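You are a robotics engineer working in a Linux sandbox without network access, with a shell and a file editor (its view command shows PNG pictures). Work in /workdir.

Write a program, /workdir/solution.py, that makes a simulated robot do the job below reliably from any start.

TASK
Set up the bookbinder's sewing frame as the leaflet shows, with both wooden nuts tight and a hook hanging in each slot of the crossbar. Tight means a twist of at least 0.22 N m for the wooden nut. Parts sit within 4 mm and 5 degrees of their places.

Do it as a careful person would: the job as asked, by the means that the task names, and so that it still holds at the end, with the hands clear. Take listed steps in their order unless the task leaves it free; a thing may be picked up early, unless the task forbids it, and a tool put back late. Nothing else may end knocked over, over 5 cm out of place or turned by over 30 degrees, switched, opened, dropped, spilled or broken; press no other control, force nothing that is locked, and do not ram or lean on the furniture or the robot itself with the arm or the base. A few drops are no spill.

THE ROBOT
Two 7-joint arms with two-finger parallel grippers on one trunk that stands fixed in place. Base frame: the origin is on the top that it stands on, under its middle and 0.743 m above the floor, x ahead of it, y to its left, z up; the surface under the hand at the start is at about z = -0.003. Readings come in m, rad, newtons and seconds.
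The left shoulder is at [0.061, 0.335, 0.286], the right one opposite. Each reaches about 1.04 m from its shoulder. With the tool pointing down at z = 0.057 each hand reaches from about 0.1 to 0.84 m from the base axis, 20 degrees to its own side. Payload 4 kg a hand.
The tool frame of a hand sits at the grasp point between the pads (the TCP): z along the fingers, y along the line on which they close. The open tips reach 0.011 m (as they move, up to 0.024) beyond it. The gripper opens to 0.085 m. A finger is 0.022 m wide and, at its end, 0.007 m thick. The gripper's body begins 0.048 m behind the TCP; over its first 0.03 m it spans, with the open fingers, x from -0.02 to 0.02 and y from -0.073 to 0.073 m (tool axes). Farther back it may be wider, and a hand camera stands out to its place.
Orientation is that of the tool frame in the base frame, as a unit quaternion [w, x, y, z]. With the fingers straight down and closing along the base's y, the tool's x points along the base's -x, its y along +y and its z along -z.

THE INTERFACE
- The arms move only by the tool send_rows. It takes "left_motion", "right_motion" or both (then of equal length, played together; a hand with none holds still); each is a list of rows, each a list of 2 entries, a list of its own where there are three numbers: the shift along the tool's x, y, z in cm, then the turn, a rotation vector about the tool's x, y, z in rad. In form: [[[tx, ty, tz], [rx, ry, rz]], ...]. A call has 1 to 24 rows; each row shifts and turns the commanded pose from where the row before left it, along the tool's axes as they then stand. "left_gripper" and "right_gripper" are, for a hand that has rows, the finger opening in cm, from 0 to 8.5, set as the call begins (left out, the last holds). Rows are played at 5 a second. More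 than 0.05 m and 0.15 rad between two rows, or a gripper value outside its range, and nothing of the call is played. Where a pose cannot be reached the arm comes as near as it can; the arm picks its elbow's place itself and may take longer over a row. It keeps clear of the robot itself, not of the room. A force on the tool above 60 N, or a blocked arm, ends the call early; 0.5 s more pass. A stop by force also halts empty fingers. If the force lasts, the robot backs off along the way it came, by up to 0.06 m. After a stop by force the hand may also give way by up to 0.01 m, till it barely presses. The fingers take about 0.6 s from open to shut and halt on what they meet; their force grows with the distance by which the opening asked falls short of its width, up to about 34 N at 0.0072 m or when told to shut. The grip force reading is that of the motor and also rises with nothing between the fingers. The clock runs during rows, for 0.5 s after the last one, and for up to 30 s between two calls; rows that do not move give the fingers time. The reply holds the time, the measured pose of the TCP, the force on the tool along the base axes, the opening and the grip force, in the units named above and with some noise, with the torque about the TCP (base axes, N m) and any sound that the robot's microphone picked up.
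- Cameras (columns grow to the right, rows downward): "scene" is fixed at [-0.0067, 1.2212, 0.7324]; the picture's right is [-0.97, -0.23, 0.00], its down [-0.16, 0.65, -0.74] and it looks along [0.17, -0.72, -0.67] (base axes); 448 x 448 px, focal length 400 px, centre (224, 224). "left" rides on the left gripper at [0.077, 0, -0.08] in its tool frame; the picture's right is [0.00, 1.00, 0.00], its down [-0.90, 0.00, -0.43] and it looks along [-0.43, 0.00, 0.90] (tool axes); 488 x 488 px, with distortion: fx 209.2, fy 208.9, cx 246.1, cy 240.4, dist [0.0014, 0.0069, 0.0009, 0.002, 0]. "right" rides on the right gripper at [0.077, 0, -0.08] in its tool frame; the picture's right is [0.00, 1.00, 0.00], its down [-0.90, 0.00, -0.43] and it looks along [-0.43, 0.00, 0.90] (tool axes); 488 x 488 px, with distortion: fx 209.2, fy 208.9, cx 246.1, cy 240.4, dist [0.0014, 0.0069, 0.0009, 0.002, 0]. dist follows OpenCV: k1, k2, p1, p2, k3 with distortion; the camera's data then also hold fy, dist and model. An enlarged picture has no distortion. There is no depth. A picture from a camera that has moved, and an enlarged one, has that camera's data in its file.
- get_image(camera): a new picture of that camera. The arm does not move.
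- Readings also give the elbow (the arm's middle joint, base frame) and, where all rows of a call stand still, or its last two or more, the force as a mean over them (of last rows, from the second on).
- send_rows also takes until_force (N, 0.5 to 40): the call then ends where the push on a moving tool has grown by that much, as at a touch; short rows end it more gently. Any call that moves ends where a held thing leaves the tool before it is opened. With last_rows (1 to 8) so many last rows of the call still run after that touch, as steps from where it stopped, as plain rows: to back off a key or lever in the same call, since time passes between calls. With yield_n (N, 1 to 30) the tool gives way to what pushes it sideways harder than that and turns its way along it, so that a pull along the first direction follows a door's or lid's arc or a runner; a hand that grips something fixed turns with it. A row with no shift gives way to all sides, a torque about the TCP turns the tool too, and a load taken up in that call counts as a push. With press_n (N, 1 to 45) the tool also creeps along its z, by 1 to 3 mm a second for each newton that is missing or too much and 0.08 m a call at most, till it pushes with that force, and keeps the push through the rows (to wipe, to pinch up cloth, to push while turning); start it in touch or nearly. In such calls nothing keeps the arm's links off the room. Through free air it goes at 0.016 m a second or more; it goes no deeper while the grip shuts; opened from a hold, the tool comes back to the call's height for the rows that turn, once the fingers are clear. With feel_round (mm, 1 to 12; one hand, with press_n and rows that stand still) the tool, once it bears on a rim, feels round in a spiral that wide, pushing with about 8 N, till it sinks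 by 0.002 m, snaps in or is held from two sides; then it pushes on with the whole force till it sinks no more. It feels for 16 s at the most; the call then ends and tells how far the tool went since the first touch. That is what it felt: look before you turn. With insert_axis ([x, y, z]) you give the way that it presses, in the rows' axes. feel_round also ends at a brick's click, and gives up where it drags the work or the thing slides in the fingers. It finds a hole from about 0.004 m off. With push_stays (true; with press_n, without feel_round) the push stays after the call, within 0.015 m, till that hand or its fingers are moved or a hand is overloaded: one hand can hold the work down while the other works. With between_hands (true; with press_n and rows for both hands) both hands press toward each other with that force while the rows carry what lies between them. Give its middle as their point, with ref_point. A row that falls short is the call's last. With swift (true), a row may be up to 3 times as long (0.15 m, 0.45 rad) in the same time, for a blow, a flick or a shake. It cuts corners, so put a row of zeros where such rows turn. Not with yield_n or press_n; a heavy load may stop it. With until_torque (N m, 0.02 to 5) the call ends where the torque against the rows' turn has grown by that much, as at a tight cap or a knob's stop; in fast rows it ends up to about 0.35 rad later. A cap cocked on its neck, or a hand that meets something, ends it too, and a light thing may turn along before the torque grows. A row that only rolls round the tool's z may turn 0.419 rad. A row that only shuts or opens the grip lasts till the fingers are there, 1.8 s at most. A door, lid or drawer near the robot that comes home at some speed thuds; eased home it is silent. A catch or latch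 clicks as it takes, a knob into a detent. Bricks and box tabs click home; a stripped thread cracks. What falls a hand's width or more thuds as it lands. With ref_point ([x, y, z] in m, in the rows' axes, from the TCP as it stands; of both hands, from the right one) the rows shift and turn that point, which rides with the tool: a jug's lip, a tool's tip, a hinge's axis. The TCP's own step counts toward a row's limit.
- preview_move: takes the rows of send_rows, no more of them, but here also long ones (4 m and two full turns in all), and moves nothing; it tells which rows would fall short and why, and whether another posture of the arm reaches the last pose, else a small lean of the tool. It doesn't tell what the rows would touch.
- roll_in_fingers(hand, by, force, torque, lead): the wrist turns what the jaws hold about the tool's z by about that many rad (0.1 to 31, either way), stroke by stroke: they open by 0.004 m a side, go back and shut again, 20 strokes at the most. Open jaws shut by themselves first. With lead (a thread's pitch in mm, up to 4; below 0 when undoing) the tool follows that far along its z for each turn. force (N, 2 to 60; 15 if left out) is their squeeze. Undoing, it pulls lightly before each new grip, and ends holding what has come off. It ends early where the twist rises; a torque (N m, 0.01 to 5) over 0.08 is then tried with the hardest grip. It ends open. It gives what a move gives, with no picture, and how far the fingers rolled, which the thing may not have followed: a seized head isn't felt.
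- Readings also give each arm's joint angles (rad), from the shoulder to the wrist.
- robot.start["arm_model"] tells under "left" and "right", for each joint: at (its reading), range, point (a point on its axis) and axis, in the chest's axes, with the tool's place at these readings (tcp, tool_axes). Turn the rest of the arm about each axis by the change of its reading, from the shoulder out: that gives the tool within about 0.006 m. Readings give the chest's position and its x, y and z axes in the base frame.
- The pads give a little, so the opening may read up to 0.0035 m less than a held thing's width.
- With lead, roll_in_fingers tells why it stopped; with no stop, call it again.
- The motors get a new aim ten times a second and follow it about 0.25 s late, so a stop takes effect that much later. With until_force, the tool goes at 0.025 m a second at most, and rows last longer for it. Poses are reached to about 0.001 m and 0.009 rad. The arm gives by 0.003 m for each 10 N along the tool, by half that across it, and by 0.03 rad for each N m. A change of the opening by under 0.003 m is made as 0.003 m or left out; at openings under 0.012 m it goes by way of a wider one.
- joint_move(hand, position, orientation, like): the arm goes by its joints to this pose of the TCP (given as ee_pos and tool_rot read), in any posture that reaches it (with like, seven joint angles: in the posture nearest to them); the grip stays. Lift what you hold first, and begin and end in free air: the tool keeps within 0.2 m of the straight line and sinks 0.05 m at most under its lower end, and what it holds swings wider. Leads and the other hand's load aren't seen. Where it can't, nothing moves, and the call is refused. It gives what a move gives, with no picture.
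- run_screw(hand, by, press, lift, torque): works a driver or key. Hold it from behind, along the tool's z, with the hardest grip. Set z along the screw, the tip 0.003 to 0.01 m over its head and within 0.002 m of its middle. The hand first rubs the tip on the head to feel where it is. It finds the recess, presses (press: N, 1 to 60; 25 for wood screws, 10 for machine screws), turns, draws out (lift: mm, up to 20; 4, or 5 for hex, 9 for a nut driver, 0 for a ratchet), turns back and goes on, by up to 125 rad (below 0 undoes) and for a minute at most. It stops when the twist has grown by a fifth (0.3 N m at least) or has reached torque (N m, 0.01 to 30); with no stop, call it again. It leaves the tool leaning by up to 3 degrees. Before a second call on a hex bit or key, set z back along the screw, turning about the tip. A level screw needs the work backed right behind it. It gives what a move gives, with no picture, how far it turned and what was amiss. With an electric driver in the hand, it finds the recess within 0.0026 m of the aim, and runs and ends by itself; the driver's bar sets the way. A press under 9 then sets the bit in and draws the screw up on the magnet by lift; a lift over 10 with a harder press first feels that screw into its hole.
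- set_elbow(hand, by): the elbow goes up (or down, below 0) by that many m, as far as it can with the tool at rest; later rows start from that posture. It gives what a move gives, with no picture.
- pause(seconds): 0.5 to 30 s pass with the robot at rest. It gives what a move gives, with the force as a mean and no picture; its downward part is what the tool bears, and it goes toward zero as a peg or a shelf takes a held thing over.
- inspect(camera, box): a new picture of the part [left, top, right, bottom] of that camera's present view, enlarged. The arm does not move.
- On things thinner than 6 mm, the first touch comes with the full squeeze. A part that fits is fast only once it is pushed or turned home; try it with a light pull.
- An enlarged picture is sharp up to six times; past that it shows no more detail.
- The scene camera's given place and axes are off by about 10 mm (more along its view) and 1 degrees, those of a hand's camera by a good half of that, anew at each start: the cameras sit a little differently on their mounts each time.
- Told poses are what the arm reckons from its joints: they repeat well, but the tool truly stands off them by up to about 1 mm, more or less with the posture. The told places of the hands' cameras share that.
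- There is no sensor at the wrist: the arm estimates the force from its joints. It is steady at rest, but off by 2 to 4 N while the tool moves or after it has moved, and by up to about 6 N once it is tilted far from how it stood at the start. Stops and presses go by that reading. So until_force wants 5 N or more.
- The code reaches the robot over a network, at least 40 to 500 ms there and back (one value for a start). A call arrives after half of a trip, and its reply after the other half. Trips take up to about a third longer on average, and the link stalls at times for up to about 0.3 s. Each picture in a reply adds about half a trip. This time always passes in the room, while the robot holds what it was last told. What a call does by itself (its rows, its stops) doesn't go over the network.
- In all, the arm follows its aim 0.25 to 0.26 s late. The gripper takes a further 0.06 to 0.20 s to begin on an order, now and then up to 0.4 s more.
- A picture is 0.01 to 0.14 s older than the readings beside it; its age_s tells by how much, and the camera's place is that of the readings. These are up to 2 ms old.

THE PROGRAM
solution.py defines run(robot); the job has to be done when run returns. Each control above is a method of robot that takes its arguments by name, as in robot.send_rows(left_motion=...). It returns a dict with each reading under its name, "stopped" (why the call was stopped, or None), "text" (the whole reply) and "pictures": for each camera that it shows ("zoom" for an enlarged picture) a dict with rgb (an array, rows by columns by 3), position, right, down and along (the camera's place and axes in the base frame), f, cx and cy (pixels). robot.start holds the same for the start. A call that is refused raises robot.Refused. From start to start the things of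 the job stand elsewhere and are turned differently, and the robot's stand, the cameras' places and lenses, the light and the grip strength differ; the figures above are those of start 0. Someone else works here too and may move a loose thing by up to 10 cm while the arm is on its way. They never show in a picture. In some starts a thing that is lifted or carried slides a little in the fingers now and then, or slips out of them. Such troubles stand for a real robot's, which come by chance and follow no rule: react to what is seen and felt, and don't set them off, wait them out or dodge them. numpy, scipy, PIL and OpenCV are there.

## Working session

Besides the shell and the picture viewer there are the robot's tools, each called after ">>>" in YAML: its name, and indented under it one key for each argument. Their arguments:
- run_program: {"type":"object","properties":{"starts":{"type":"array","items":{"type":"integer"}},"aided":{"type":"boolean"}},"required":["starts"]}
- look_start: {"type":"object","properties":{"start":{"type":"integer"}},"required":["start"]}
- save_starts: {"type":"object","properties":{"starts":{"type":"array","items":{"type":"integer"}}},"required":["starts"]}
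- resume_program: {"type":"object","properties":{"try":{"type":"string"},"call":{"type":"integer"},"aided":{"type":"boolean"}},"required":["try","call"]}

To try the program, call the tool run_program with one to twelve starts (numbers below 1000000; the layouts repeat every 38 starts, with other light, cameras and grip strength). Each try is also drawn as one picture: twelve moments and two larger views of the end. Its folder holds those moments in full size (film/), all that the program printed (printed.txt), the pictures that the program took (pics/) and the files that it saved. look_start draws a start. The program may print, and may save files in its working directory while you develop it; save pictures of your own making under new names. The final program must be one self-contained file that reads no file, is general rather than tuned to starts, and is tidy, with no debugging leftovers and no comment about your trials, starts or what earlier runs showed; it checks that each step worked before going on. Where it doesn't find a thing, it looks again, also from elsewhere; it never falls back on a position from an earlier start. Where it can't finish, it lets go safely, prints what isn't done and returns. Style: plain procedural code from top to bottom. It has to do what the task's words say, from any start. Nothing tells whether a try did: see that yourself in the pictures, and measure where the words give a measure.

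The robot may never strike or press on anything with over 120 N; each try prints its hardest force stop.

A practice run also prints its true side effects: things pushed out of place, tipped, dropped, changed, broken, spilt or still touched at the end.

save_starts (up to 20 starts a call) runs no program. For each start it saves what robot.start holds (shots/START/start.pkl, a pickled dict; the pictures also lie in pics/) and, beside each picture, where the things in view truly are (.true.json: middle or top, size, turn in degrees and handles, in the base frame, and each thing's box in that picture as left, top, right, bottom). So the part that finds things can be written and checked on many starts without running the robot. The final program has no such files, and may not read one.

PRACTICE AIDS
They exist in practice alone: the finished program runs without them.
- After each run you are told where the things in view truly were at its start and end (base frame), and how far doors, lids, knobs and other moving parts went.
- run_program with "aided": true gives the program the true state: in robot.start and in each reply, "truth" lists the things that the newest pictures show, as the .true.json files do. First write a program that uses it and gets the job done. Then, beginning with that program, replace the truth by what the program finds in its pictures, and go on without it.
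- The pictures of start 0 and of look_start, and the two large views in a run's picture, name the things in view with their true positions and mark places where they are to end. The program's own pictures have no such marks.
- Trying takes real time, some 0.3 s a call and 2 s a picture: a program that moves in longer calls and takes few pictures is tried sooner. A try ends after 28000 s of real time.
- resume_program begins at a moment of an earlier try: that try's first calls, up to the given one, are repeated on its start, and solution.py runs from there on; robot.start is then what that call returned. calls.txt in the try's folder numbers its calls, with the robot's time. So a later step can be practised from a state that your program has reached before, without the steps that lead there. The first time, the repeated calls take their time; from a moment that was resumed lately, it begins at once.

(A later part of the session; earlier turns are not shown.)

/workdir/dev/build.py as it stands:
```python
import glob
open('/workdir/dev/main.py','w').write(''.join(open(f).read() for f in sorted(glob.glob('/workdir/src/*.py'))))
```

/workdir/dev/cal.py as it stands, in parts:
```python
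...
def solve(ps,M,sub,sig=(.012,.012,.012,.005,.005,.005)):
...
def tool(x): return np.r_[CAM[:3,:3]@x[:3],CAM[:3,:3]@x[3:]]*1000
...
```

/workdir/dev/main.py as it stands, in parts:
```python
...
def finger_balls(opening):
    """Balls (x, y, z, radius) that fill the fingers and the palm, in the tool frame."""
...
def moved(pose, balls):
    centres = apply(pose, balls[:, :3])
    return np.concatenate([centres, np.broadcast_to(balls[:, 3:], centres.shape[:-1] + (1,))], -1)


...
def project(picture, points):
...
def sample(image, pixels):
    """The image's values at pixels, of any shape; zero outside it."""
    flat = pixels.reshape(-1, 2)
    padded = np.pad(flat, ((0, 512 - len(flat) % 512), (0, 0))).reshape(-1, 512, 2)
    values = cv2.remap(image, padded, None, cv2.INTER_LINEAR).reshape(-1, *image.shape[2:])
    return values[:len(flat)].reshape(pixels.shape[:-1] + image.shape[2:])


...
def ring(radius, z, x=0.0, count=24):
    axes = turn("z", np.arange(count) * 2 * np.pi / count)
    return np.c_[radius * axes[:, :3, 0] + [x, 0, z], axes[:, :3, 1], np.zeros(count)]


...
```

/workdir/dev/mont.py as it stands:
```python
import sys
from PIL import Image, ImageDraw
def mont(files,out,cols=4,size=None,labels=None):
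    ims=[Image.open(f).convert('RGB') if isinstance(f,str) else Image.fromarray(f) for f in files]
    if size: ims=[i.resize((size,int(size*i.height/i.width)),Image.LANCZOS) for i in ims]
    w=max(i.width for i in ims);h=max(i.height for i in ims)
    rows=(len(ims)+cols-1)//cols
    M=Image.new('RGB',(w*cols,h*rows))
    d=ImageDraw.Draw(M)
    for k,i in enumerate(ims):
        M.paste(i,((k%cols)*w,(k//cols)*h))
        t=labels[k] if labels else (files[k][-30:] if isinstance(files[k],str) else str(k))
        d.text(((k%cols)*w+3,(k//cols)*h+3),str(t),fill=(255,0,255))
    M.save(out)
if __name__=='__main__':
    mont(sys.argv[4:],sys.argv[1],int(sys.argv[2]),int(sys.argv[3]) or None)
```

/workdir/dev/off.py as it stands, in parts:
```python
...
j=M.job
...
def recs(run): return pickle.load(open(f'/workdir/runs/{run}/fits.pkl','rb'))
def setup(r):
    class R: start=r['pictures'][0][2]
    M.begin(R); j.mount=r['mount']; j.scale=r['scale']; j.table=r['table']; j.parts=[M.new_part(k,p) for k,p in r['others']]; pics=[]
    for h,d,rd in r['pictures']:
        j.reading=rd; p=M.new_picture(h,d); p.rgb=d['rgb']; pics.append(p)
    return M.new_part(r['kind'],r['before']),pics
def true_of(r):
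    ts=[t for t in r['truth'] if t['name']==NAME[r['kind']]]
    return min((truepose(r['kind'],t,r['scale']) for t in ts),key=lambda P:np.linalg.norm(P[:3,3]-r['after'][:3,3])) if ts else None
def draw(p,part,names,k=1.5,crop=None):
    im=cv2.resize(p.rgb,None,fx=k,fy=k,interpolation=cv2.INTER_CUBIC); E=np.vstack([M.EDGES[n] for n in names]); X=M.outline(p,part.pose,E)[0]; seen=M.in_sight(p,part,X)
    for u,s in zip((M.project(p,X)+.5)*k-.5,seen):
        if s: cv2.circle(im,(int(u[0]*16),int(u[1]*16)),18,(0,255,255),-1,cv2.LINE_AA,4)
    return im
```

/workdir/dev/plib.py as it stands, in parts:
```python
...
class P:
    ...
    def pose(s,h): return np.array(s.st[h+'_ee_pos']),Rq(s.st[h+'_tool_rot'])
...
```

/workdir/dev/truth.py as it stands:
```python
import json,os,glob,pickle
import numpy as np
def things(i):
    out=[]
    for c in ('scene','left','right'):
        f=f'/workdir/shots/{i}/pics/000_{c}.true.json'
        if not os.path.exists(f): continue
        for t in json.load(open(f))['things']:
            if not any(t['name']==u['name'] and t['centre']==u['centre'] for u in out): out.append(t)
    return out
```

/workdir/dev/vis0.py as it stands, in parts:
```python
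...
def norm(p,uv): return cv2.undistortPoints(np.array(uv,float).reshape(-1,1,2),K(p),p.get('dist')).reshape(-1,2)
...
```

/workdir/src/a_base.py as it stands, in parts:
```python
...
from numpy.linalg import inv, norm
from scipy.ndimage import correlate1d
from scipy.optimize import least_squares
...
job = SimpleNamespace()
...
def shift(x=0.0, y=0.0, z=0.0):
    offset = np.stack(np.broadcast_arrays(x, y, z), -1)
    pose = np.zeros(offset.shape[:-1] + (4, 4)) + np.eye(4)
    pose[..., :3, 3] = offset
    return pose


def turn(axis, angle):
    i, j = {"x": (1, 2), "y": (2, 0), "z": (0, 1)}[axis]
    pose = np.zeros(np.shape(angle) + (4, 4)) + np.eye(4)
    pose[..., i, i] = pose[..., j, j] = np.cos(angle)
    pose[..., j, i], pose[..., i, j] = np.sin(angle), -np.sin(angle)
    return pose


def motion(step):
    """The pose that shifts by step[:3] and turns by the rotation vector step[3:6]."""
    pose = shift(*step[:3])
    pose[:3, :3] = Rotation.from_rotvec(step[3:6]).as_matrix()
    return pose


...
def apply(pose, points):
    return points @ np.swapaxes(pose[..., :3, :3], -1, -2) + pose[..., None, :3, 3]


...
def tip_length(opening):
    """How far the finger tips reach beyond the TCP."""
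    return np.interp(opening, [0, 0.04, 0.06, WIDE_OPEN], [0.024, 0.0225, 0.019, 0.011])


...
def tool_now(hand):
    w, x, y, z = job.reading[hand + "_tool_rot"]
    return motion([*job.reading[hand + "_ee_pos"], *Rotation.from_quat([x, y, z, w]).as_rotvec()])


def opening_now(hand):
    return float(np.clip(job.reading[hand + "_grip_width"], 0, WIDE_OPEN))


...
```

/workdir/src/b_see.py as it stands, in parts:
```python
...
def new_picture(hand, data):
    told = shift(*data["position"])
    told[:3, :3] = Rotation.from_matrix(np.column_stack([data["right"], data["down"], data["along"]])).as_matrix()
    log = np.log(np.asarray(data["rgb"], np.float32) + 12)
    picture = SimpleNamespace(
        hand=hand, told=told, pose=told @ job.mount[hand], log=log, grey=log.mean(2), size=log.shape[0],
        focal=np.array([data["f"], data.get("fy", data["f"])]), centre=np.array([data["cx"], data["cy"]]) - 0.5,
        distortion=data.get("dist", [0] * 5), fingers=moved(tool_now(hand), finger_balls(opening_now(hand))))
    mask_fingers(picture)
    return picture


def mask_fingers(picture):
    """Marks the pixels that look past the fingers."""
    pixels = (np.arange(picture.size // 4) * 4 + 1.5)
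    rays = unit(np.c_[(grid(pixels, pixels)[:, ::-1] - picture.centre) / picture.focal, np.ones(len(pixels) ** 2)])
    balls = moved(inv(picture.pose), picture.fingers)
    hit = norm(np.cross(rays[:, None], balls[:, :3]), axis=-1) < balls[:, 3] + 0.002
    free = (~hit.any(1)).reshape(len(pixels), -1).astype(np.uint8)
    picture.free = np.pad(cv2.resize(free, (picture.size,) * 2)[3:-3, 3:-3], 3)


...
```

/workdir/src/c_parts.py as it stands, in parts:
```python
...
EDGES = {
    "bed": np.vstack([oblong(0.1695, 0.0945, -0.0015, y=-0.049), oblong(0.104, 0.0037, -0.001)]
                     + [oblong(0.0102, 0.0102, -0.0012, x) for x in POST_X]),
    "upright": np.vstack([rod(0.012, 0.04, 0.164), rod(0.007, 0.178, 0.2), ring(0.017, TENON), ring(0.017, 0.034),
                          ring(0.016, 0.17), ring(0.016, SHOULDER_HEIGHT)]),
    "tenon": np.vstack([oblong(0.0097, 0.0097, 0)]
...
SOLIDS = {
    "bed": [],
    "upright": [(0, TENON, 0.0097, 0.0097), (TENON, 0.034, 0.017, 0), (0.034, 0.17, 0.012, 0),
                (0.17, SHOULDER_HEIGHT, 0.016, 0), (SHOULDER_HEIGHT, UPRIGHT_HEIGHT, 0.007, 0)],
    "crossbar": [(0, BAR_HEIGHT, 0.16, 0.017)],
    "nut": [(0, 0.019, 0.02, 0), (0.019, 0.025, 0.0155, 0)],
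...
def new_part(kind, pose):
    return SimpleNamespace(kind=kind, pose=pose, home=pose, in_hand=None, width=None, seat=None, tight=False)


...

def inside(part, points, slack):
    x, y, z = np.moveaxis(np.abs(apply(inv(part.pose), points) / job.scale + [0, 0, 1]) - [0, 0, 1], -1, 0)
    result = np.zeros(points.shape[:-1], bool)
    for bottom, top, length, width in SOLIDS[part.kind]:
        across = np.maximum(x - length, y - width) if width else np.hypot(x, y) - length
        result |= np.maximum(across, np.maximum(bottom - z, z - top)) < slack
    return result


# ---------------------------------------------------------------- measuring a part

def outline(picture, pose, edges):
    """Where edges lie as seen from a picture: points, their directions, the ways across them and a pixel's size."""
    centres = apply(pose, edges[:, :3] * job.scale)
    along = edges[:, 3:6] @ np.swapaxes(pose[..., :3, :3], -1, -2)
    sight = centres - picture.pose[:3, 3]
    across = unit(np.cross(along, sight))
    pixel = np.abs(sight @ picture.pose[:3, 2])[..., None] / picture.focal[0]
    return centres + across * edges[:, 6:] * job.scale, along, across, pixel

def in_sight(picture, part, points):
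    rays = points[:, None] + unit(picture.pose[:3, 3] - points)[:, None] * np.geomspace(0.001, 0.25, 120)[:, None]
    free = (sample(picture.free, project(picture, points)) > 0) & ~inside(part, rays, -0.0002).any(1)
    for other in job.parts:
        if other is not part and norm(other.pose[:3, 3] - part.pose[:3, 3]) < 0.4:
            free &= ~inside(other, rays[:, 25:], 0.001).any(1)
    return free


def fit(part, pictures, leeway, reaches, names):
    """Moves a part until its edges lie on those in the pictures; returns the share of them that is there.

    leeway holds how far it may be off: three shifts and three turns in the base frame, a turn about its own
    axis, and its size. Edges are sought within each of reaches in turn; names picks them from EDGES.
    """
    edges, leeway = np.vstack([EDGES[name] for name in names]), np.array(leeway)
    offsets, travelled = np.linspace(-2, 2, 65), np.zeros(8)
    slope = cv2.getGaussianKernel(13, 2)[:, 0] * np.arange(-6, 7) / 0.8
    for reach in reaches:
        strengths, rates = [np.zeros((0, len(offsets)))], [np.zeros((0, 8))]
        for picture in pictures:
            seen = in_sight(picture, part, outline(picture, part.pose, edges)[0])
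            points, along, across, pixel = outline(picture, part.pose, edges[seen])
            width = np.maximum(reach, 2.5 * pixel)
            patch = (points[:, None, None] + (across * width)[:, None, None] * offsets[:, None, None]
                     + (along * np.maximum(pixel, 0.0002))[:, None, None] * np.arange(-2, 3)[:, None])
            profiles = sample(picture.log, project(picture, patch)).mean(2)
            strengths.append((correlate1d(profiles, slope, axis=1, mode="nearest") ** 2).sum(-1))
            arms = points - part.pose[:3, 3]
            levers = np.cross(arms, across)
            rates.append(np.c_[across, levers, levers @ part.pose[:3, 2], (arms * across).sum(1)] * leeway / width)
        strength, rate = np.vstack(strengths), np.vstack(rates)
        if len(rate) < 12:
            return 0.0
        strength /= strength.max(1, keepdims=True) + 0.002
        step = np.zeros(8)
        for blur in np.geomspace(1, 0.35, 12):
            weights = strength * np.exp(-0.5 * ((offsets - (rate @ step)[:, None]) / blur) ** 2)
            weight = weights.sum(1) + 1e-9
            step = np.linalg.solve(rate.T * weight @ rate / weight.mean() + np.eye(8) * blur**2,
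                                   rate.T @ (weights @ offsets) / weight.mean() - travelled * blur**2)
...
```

View /tmp/a.png

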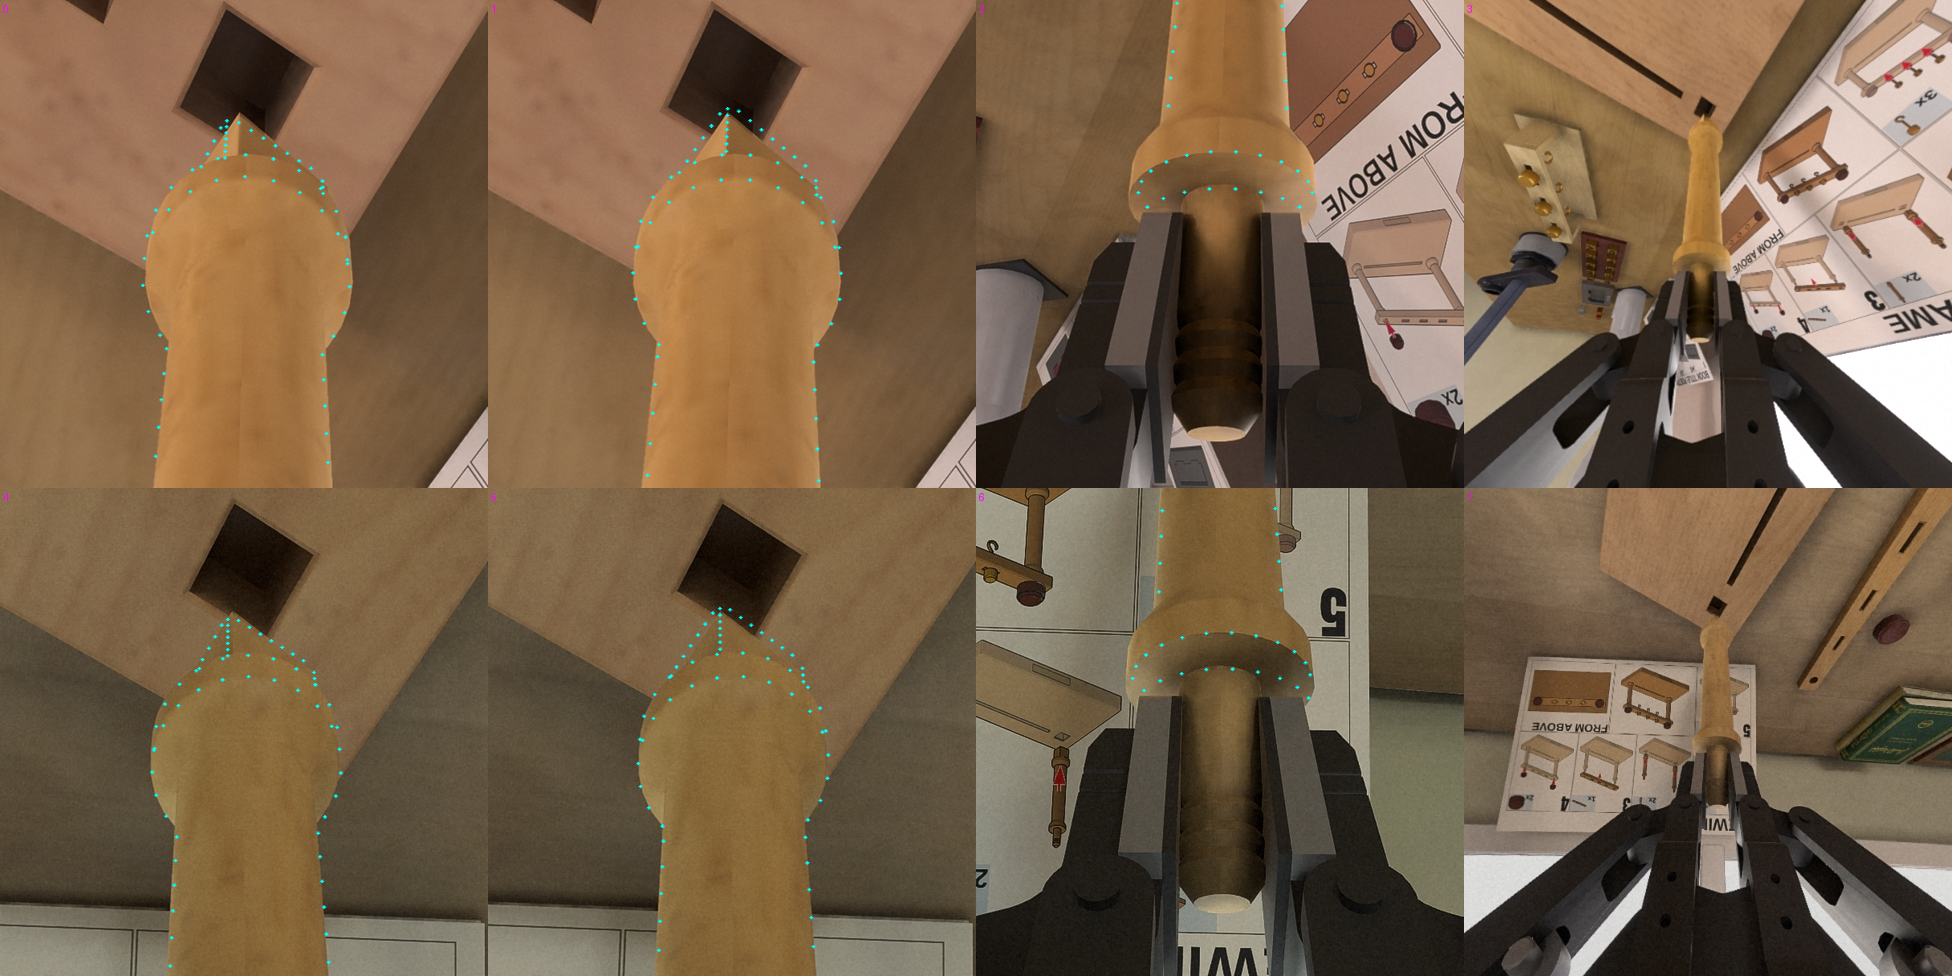

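```bash
cd /workdir/dev; cat > t7.py <<'E'
from off import *
ims=[]
R=recs('016_start0')
r=[r for r in R if r['tag']=='held' and r['kind']=='crossbar'][0]
part,pics=setup(r); part.pose=r['before']
ims+=[draw(p,part,['crossbar'],1.2) for p in pics[:2]]
r=[r for r in R if r['tag']=='base'][2]
part,pics=setup(r); part.pose=r['before']
ims+=[draw(p,part,['bed'],1.2) for p in (pics[0],pics[2])]
r=[r for r in R if r['tag']=='rest' and r['kind']=='crossbar'][0]
part,pics=setup(r); part.pose=r['after']
ims+=[draw(p,part,['crossbar'],1.2) for p in pics[:2]]
mont(ims,'/tmp/a.png',3)
E
python t7.py
```

```text
(no output)
```

View /tmp/a.png

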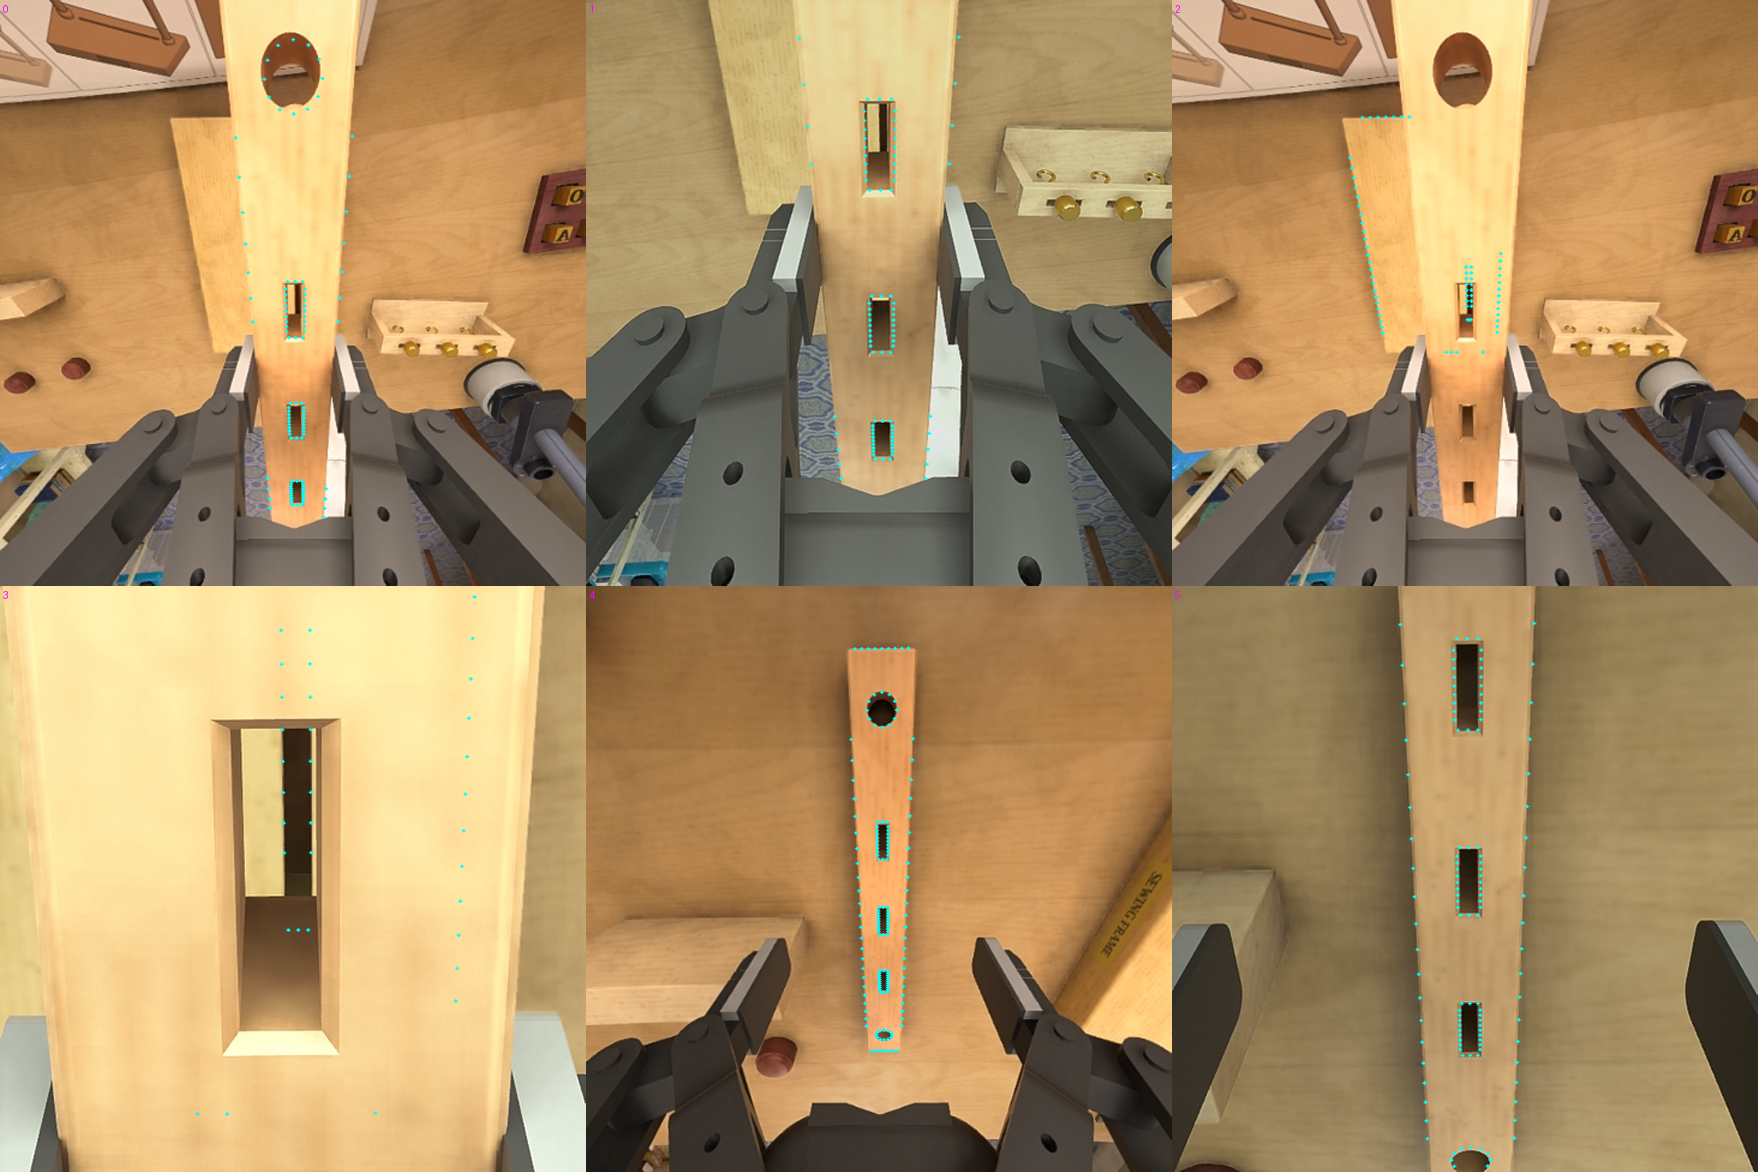

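```bash
cd /workdir; python - <<'E'
s=open('src/c_parts.py').read()
i=s.index('def inside(part'); k=s.index('# ---------------------------------------------------------------- measuring a part')
s=s[:i]+'''def hides(part, eye, points, slack):
    """Which of points the part, grown by slack, hides from eye."""
    start = apply(inv(part.pose), points) / job.scale
    way = apply(inv(part.pose), eye[None]) / job.scale - start + 1e-9
    hidden = np.zeros(len(points), bool)
    for bottom, top, length, width in SOLIDS[part.kind]:
        box = np.array([[-length, -(width or length), bottom], [length, width or length, top]]) + [[-slack], [slack]]
        shares = (box[:, None] - start) / way
        enter, leave = np.maximum(shares.min(0).max(-1), 0), np.minimum(shares.max(0).min(-1), 1)
        nearest = np.clip(-(start * way)[:, :2].sum(1) / (way[:, :2] ** 2).sum(1), enter, leave)
        hidden |= (enter < leave) & ((width > 0) | (norm((start + way * nearest[:, None])[:, :2], axis=1) < length + slack))
    return hidden


'''+s[k:]
i=s.index('def in_sight(')
s=s[:i]+'''def in_sight(picture, part, points):
    free = sample(picture.free, project(picture, points)) > 0
    for other in job.parts + [part]:
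        free &= ~hides(other, picture.pose[:3, 3], points, -0.0003 if other is part or other.base is part else 0.001)
    return free


def edge_profiles(part, pictures, edges, reach, axes):
    """The contrast along a line across each edge point, and how far each way of moving the part moves the point on it."""
    strengths, rates = [np.zeros((0, len(OFFSETS)))], [np.zeros((0, 8))]
    for picture in pictures:
        seen = in_sight(picture, part, outline(picture, part.pose, edges)[0])
        points, along, across, pixel = outline(picture, part.pose, edges[seen])
        width = np.maximum(reach, 2.5 * pixel)
        patch = (points[:, None, None] + (across * width)[:, None, None] * OFFSETS[:, None, None]
                 + (along * np.maximum(pixel, 0.0003))[:, None, None] * np.arange(-2, 3)[:, None])
        profiles = sample(picture.log, project(picture, patch)).mean(2)
        strengths.append((correlate1d(profiles, SLOPE, axis=1, mode="nearest") ** 2).sum(-1))
        arms = points - part.pose[:3, 3]
        rates.append(np.c_[across @ axes[:3, :3], np.cross(points - axes[:3, 3], across) @ axes[:3, :3],
                           np.cross(arms, across) @ part.pose[:3, 2], (arms * across).sum(1)] / width)
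    return np.vstack(strengths), np.vstack(rates)


def fit(part, pictures, leeway, reaches, edges, axes=None):
    """Moves a part until its edges lie on those in the pictures; returns the share of them that is there.

    leeway holds how far it may be off: three shifts and three turns along axes (by default the base frame's, set
    at the part), a turn about its own axis, and its size. Edges are sought within each of reaches in turn.
    """
    axes = shift(*part.pose[:3, 3]) if axes is None else axes
    random, travelled = np.random.default_rng(0), np.zeros(8)
    for reach in reaches:
        strength, rate = edge_profiles(part, pictures, edges, reach, axes)
        if len(rate) < 12:
            return 0.0
        rate, stiffness = rate * leeway, STIFFNESS * len(rate)
        crests = strength / (strength + FAINT) * (strength == maximum_filter1d(strength, 3))
        steps = random.normal(size=(STARTS, 8)) * np.linspace(0, 1.5 * reach / reaches[0], STARTS)[:, None]
        for blur in np.geomspace(0.35, 0.12, 8):
            bell = np.exp(-0.5 * ((OFFSETS[:, None] - OFFSETS) / blur) ** 2)
            cells = np.arange(len(rate)), np.clip(np.round(16 * steps @ rate.T + 32), 0, 64).astype(int)
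            weights, pulls = (crests @ bell)[cells], (crests * OFFSETS @ bell)[cells]
            normal = np.tensordot(weights, rate[:, :, None] * rate[:, None], 1) + np.eye(8) * stiffness * blur**2
            steps = np.linalg.solve(normal, (pulls @ rate - travelled * stiffness * blur**2)[..., None])[..., 0]
        step = steps[(weights.sum(1) - stiffness / 2 * ((travelled + steps) ** 2).sum(1)).argmax()]
        travelled += step
        part.pose = axes @ motion(step * leeway) @ inv(axes) @ part.pose @ turn("z", step[6] * leeway[6])
        job.scale *= 1 + step[7] * leeway[7]
    near = np.abs(OFFSETS - (rate @ step)[:, None]) < 0.3
    return float(((strength * near).max(1) > 0.4 * (strength.max(1) + 0.002)).mean())
'''
s=s.replace('''measuring a part
''','''measuring a part

OFFSETS = np.linspace(-2, 2, 65)
SLOPE = cv2.getGaussianKernel(13, 2)[:, 0] * np.arange(-6, 7) / 0.8
FAINT = 0.01  # the squared step in log colour at which an edge counts half
STIFFNESS = 0.02
STARTS = 100

''')
s=s.replace("in_hand=None, width=None, seat=None, tight=False)","in_hand=None, width=None, seat=None, base=None, tight=False)")
open('src/c_parts.py','w').write(s)
s=open('src/a_base.py').read().replace("import correlate1d","import correlate1d, maximum_filter1d"); open('src/a_base.py','w').write(s)
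E
cat > dev/t8.py <<'E'
from off import *
import sys
ALL=[(run,r) for run in sorted(os.listdir('/workdir/runs')) if os.path.exists(f'/workdir/runs/{run}/fits.pkl') for r in recs(run)]
E=lambda *n: np.vstack([M.EDGES[k] for k in n])
def held(kind,reaches=(0.008,0.004,0.002,0.001),show=True):
    out=[]
    for run,r in ALL:
        if r['tag']!='held' or r['kind']!=kind or r['support']<.5: continue
        part,pics=setup(r); h=pics[0].hand; tool=M.tool_now(h); pads=tool@M.shift(z=M.tip_length(M.opening_now(h))-M.PAD); t0=time.time()
        s=M.fit(part,pics,[.002,.0005,.002,.004,.03,.004,0,0],reaches,E(kind),pads); T=true_of(r); t=min(r['truth'],key=lambda t:np.linalg.norm(t['centre']-M.apply(part.pose,np.array([[0,0,.1 if kind=='upright' else 0]]))[0]))
        c=M.apply(part.pose,np.array([[0,0,.10625 if kind=='upright' else .01]])*j.scale)[0]; e=(c-t['centre'])*1000
        out.append(np.r_[s,e]); 
        if show: print(run,'%.2f/%.2f'%(s,r['support']),e.round(1),'tilt %.1f/%d'%(np.degrees(np.arccos(part.pose[2,2])),t['tilt']),'%.2fs'%(time.time()-t0))
    out=np.array(out); print('mean',out.mean(0),'rms',np.sqrt((out[:,1:]**2).mean(0)))
if __name__=='__main__':
    held('upright'); held('crossbar')
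E
cd dev; python t8.py
```

```text
015_start0 0.86/0.86 [ 0.4 -0.2 -0.3] tilt 0.4/0 0.06s
015_start0 0.88/0.88 [-0.5  0.5 -0.5] tilt 0.3/0 0.06s
015_start0 0.88/0.89 [ 0.4  0.3 -0.7] tilt 0.3/0 0.05s
015_start0 0.89/0.88 [ 0.5  0.6 -0.4] tilt 0.7/1 0.06s
015_start0 0.87/0.87 [ 0.4  0.3 -0.5] tilt 0.7/1 0.07s
015_start23 0.88/0.90 [ 0.2 -0.3 -0.9] tilt 0.0/0 0.06s
015_start23 0.80/0.84 [ 0.4 -0.2 -0.9] tilt 0.4/0 0.06s
015_start23 0.78/0.77 [ 0.1 -0.4 -0.8] tilt 1.2/1 0.06s
015_start23 0.81/0.80 [-0.3  0.1 -1.1] tilt 1.2/1 0.06s
015_start23 0.82/0.82 [-0.4 -0.7 -1.2] tilt 1.9/2 0.06s
015_start4 0.91/0.90 [ 0.2  0.6 -0.5] tilt 0.3/0 0.06s
015_start4 0.86/0.86 [-0.1 -0.2 -0.5] tilt 0.5/1 0.06s
015_start4 0.87/0.88 [ 0.4 -0.1  0. ] tilt 1.3/1 0.06s
015_start4 0.87/0.87 [ 0.3 -0.2  0.7] tilt 0.9/1 0.06s
016_start0 0.84/0.85 [ 0.5  1.2 -0.6] tilt 0.0/0 0.05s
016_start0 0.87/0.84 [ 0.5 -0.  -1.1] tilt 0.4/0 0.06s
016_start23 0.88/0.86 [-0.1  0.3 -1.7] tilt 0.1/0 0.06s
016_start23 0.81/0.77 [ 0.2 -0.9 -1.7] tilt 0.1/0 0.06s
016_start23 0.74/0.75 [ 3.2 -2.5 -0.6] tilt 1.2/2 0.05s
016_start23 0.70/0.82 [ 3.1 -3.2 -1. ] tilt 0.2/3 0.05s
016_start4 0.86/0.72 [-0.   0.3  0.4] tilt 0.2/0 0.06s
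016_start4 0.73/0.75 [-0.2 -3.7  0.5] tilt 0.4/3 0.05s
016_start4 0.71/0.72 [-0.6 -4.4  1.2] tilt 0.3/3 0.06s
016_start4 0.71/0.76 [-0.7 -4.1  0.5] tilt 0.9/3 0.05s
016_start4 0.77/0.77 [1.6 5.  2. ] tilt 0.8/3 0.05s
016_start4 0.71/0.73 [ 1.8  6.6 -0.2] tilt 0.6/3 0.05s
016_start4 0.70/0.75 [ 1.8  6.6 -0.3] tilt 0.6/3 0.05s
016_start4 0.68/0.71 [2.2 6.8 0.6] tilt 1.1/3 0.05s
016_start4 0.63/0.71 [-2.1 -4.9  1.1] tilt 0.7/4 0.05s
016_start4 0.70/0.76 [ 1.  -5.4  1.4] tilt 0.3/4 0.05s
016_start4 0.71/0.75 [-0.8 -3.7  2.4] tilt 0.6/3 0.05s
016_start4 0.74/0.74 [-0.5 -3.2  2.7] tilt 0.8/2 0.05s
mean [ 0.7961  0.4041 -0.2857 -0.0653] rms [1.1547 3.0898 1.1026]
016_start0 0.49/0.61 [-1.5  0.2 -2.2] tilt 0.4/0 0.06s
016_start0 0.56/0.64 [-1.8  1.  -2.4] tilt 0.5/5 0.06s
016_start0 0.65/0.65 [ 1.4  0.3 -0.5] tilt 0.1/9 0.06s
016_start23 0.59/0.71 [-1.   0.6 -2.4] tilt 0.4/0 0.05s
mean [ 0.5717 -0.716   0.509  -1.8826] rms [1.4618 0.5999 2.0488]
```

```bash
cd /workdir/dev; cat > t9.py <<'E'
from t8 import *
ims=[]
sel=[(run,r) for run,r in ALL if r['tag']=='held' and r['kind']=='upright' and r['support']>.85]
def rectified(p,part,x0,x1,z0,z1,res=0.00008):
    # plane through the axis facing the camera
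    d=M.apply(np.linalg.inv(part.pose),p.pose[None,:3,3])[0]; yaw=np.arctan2(d[1],d[0]); P=part.pose@M.turn('z',yaw)
    return P
for run,r in sel[:7:3]:
    part,pics=setup(r); part.pose=r['after']; p=pics[1]
    M.EDGES['x']=np.vstack([M.EDGES['upright'],M.ring(.0045,.2125),M.ring(.007,.209),M.ring(.007,.177)])
    im=draw(p,part,['x'],3); u=((M.project(p,M.apply(part.pose,np.array([[0,0,.195*j.scale]])))[0])*3).astype(int)
    im=(255*(im/255.)**.6).astype(np.uint8)
    ims.append(im[max(0,u[1]-620):u[1]+380,u[0]-330:u[0]+330])
mont(ims,'/tmp/a.png',3)
E
python t9.py
```

```text
(no output)
```

View /tmp/a.png

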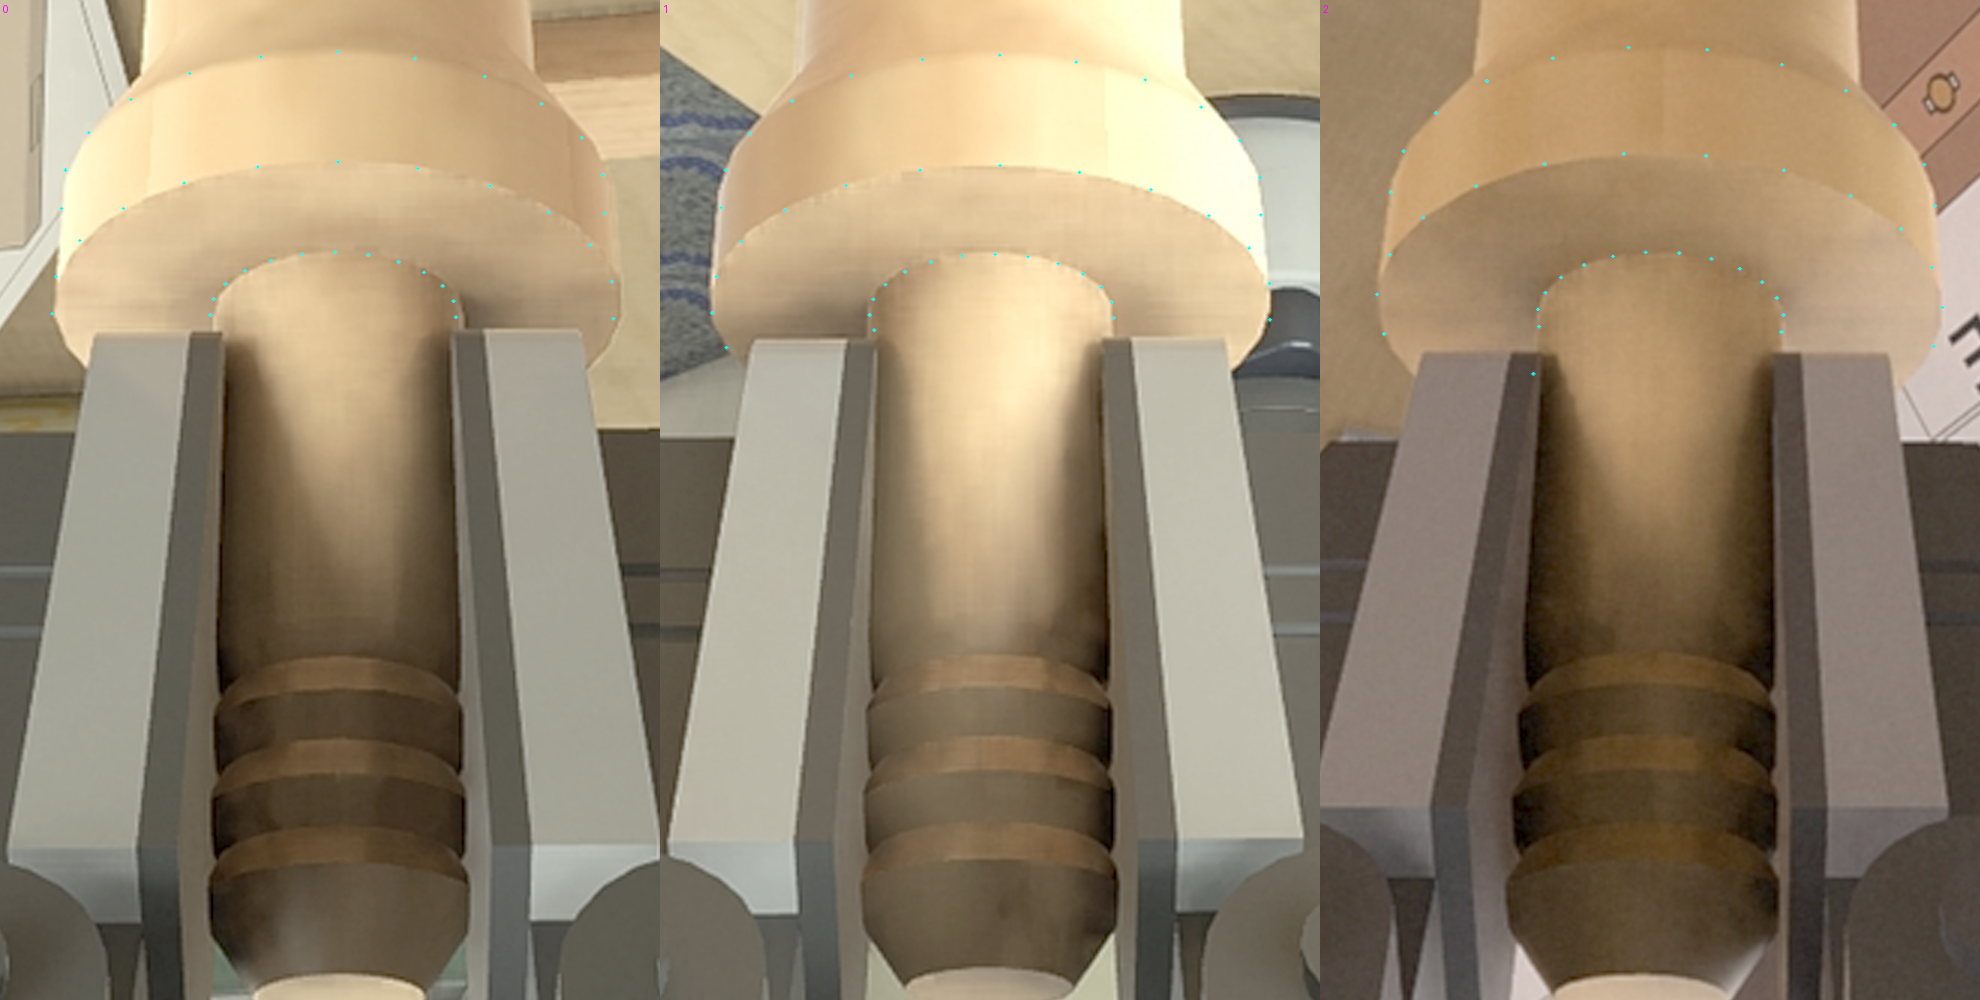

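```bash
cd /workdir; python - <<'E'
s=open('src/b_see.py').read()
s=s.replace('''distortion=data.get("dist", [0] * 5), fingers=moved(tool_now(hand), finger_balls(opening_now(hand))))''','''distortion=data.get("dist", [0] * 5), tool=tool_now(hand), opening=opening_now(hand))''')
s=s.replace('''    """Marks the pixels that look past the fingers."""''','''    """Marks the pixels that look past the whole hand, and those that look past its palm."""''')
s=s.replace('''    balls = moved(inv(picture.pose), picture.fingers)''','''    balls = moved(inv(picture.pose) @ picture.tool, finger_balls(picture.opening))''')
s=s.replace('''    free = (~hit.any(1)).reshape(len(pixels), -1).astype(np.uint8)
    picture.free = np.pad(cv2.resize(free, (picture.size,) * 2)[3:-3, 3:-3], 3)
''','''    masks = [np.uint8(~hidden).reshape(len(pixels), -1) for hidden in (hit.any(1), hit[:, -1])]
    picture.free, picture.past_palm = (np.pad(cv2.resize(mask, (picture.size,) * 2)[3:-3, 3:-3], 3) for mask in masks)
''')
open('src/b_see.py','w').write(s)
s=open('src/c_parts.py').read()
s=s.replace('''    free = sample(picture.free, project(picture, points)) > 0
''','''    pixels, in_gap = project(picture, points), np.abs(apply(inv(picture.tool), points)[:, 1]) < picture.opening / 2
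    free = np.where(in_gap, sample(picture.past_palm, pixels), sample(picture.free, pixels)) > 0
''')
open('src/c_parts.py','w').write(s)
E
cat > dev/scan.py <<'E'
from t8 import *
def scan(items,make,A,B,reach=0.001):
    """items: (part,pics); make(a,b)->edges; mean saturated strength at zero offset"""
    S=np.zeros((len(A),len(B))); N=S.copy()
    for part,pics,parts,scale in items:
        j.parts=parts; j.scale=scale
        for ia,a in enumerate(A):
            for ib,b in enumerate(B):
                st,rate=M.edge_profiles(part,pics,make(a,b),reach,np.eye(4))
                if len(st): v=st[:,32]/(st[:,16:49].max(1)+.004); S[ia,ib]+=v.sum(); N[ia,ib]+=len(v)
    S/=N+20
    print('      '+' '.join('%5.1f'%(b*1000) for b in B))
    for a,row in zip(A,S): print('%5.1f '%(a*1000)+' '.join('%5.2f'%v for v in row))
def item(r,pose=None,zoom=True):
    part,pics=setup(r); part.pose=r['after'] if pose is None else pose
    return part,pics[1:] if zoom else pics,j.parts,j.scale
if __name__=='__main__':
    M.SOLIDS['upright'][-1]=(.177,.209,.007,0)
    it=[item(r) for run,r in ALL if r['kind']=='upright' and r['support']>.85 and r['tag']=='held']
    it2=[item(r) for run,r in ALL if r['kind']=='upright' and r['support']>.85 and r['tag']=='rest']
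    for I in (it[:6],it2[:8]): scan(I,lambda z,r:M.ring(r,z),np.arange(.210,.2146,.0005),np.arange(.0035,.0056,.00025))
E
cd dev; time python scan.py
```

```text
        3.5   3.8   4.0   4.2   4.5   4.7   5.0   5.2   5.5
210.0  0.14  0.12  0.12  0.12  0.13  0.13  0.10  0.08  0.07
210.5  0.13  0.15  0.14  0.12  0.12  0.10  0.11  0.11  0.15
211.0  0.16  0.17  0.16  0.15  0.16  0.16  0.16  0.19  0.23
211.5  0.14  0.13  0.14  0.14  0.14  0.15  0.22  0.23  0.17
212.0  0.07  0.07  0.08  0.08  0.15  0.19  0.14  0.13  0.11
212.5  0.12  0.08  0.08  0.12  0.15  0.13  0.14  0.16  0.15
213.0  0.26  0.29  0.32  0.35  0.24  0.17  0.11  0.08  0.08
213.5  0.11  0.09  0.10  0.10  0.13  0.13  0.14  0.13  0.13
214.0  0.06  0.05  0.06  0.06  0.05  0.06  0.07  0.07  0.07
214.5  0.14  0.13  0.13  0.12  0.11  0.10  0.08  0.04  0.05
        3.5   3.8   4.0   4.2   4.5   4.7   5.0   5.2   5.5
210.0  0.04  0.04  0.05  0.06  0.06  0.05  0.05  0.04  0.04
210.5  0.04  0.05  0.05  0.05  0.05  0.04  0.04  0.05  0.06
211.0  0.04  0.04  0.05  0.05  0.04  0.04  0.05  0.07  0.14
211.5  0.06  0.05  0.05  0.05  0.04  0.06  0.11  0.17  0.18
212.0  0.08  0.06  0.06  0.05  0.08  0.17  0.22  0.17  0.07
212.5  0.19  0.13  0.10  0.17  0.26  0.16  0.06  0.05  0.04
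213.0  0.03  0.26  0.47  0.29  0.07  0.04  0.04  0.04  0.05
213.5  0.22  0.22  0.18  0.22  0.18  0.06  0.04  0.06  0.08
214.0  0.12  0.11  0.09  0.09  0.12  0.18  0.17  0.10  0.08
214.5  0.10  0.08  0.08  0.09  0.12  0.11  0.15  0.19  0.16
real	0m6.193s
user	0m5.828s
sys	0m0.478s
```

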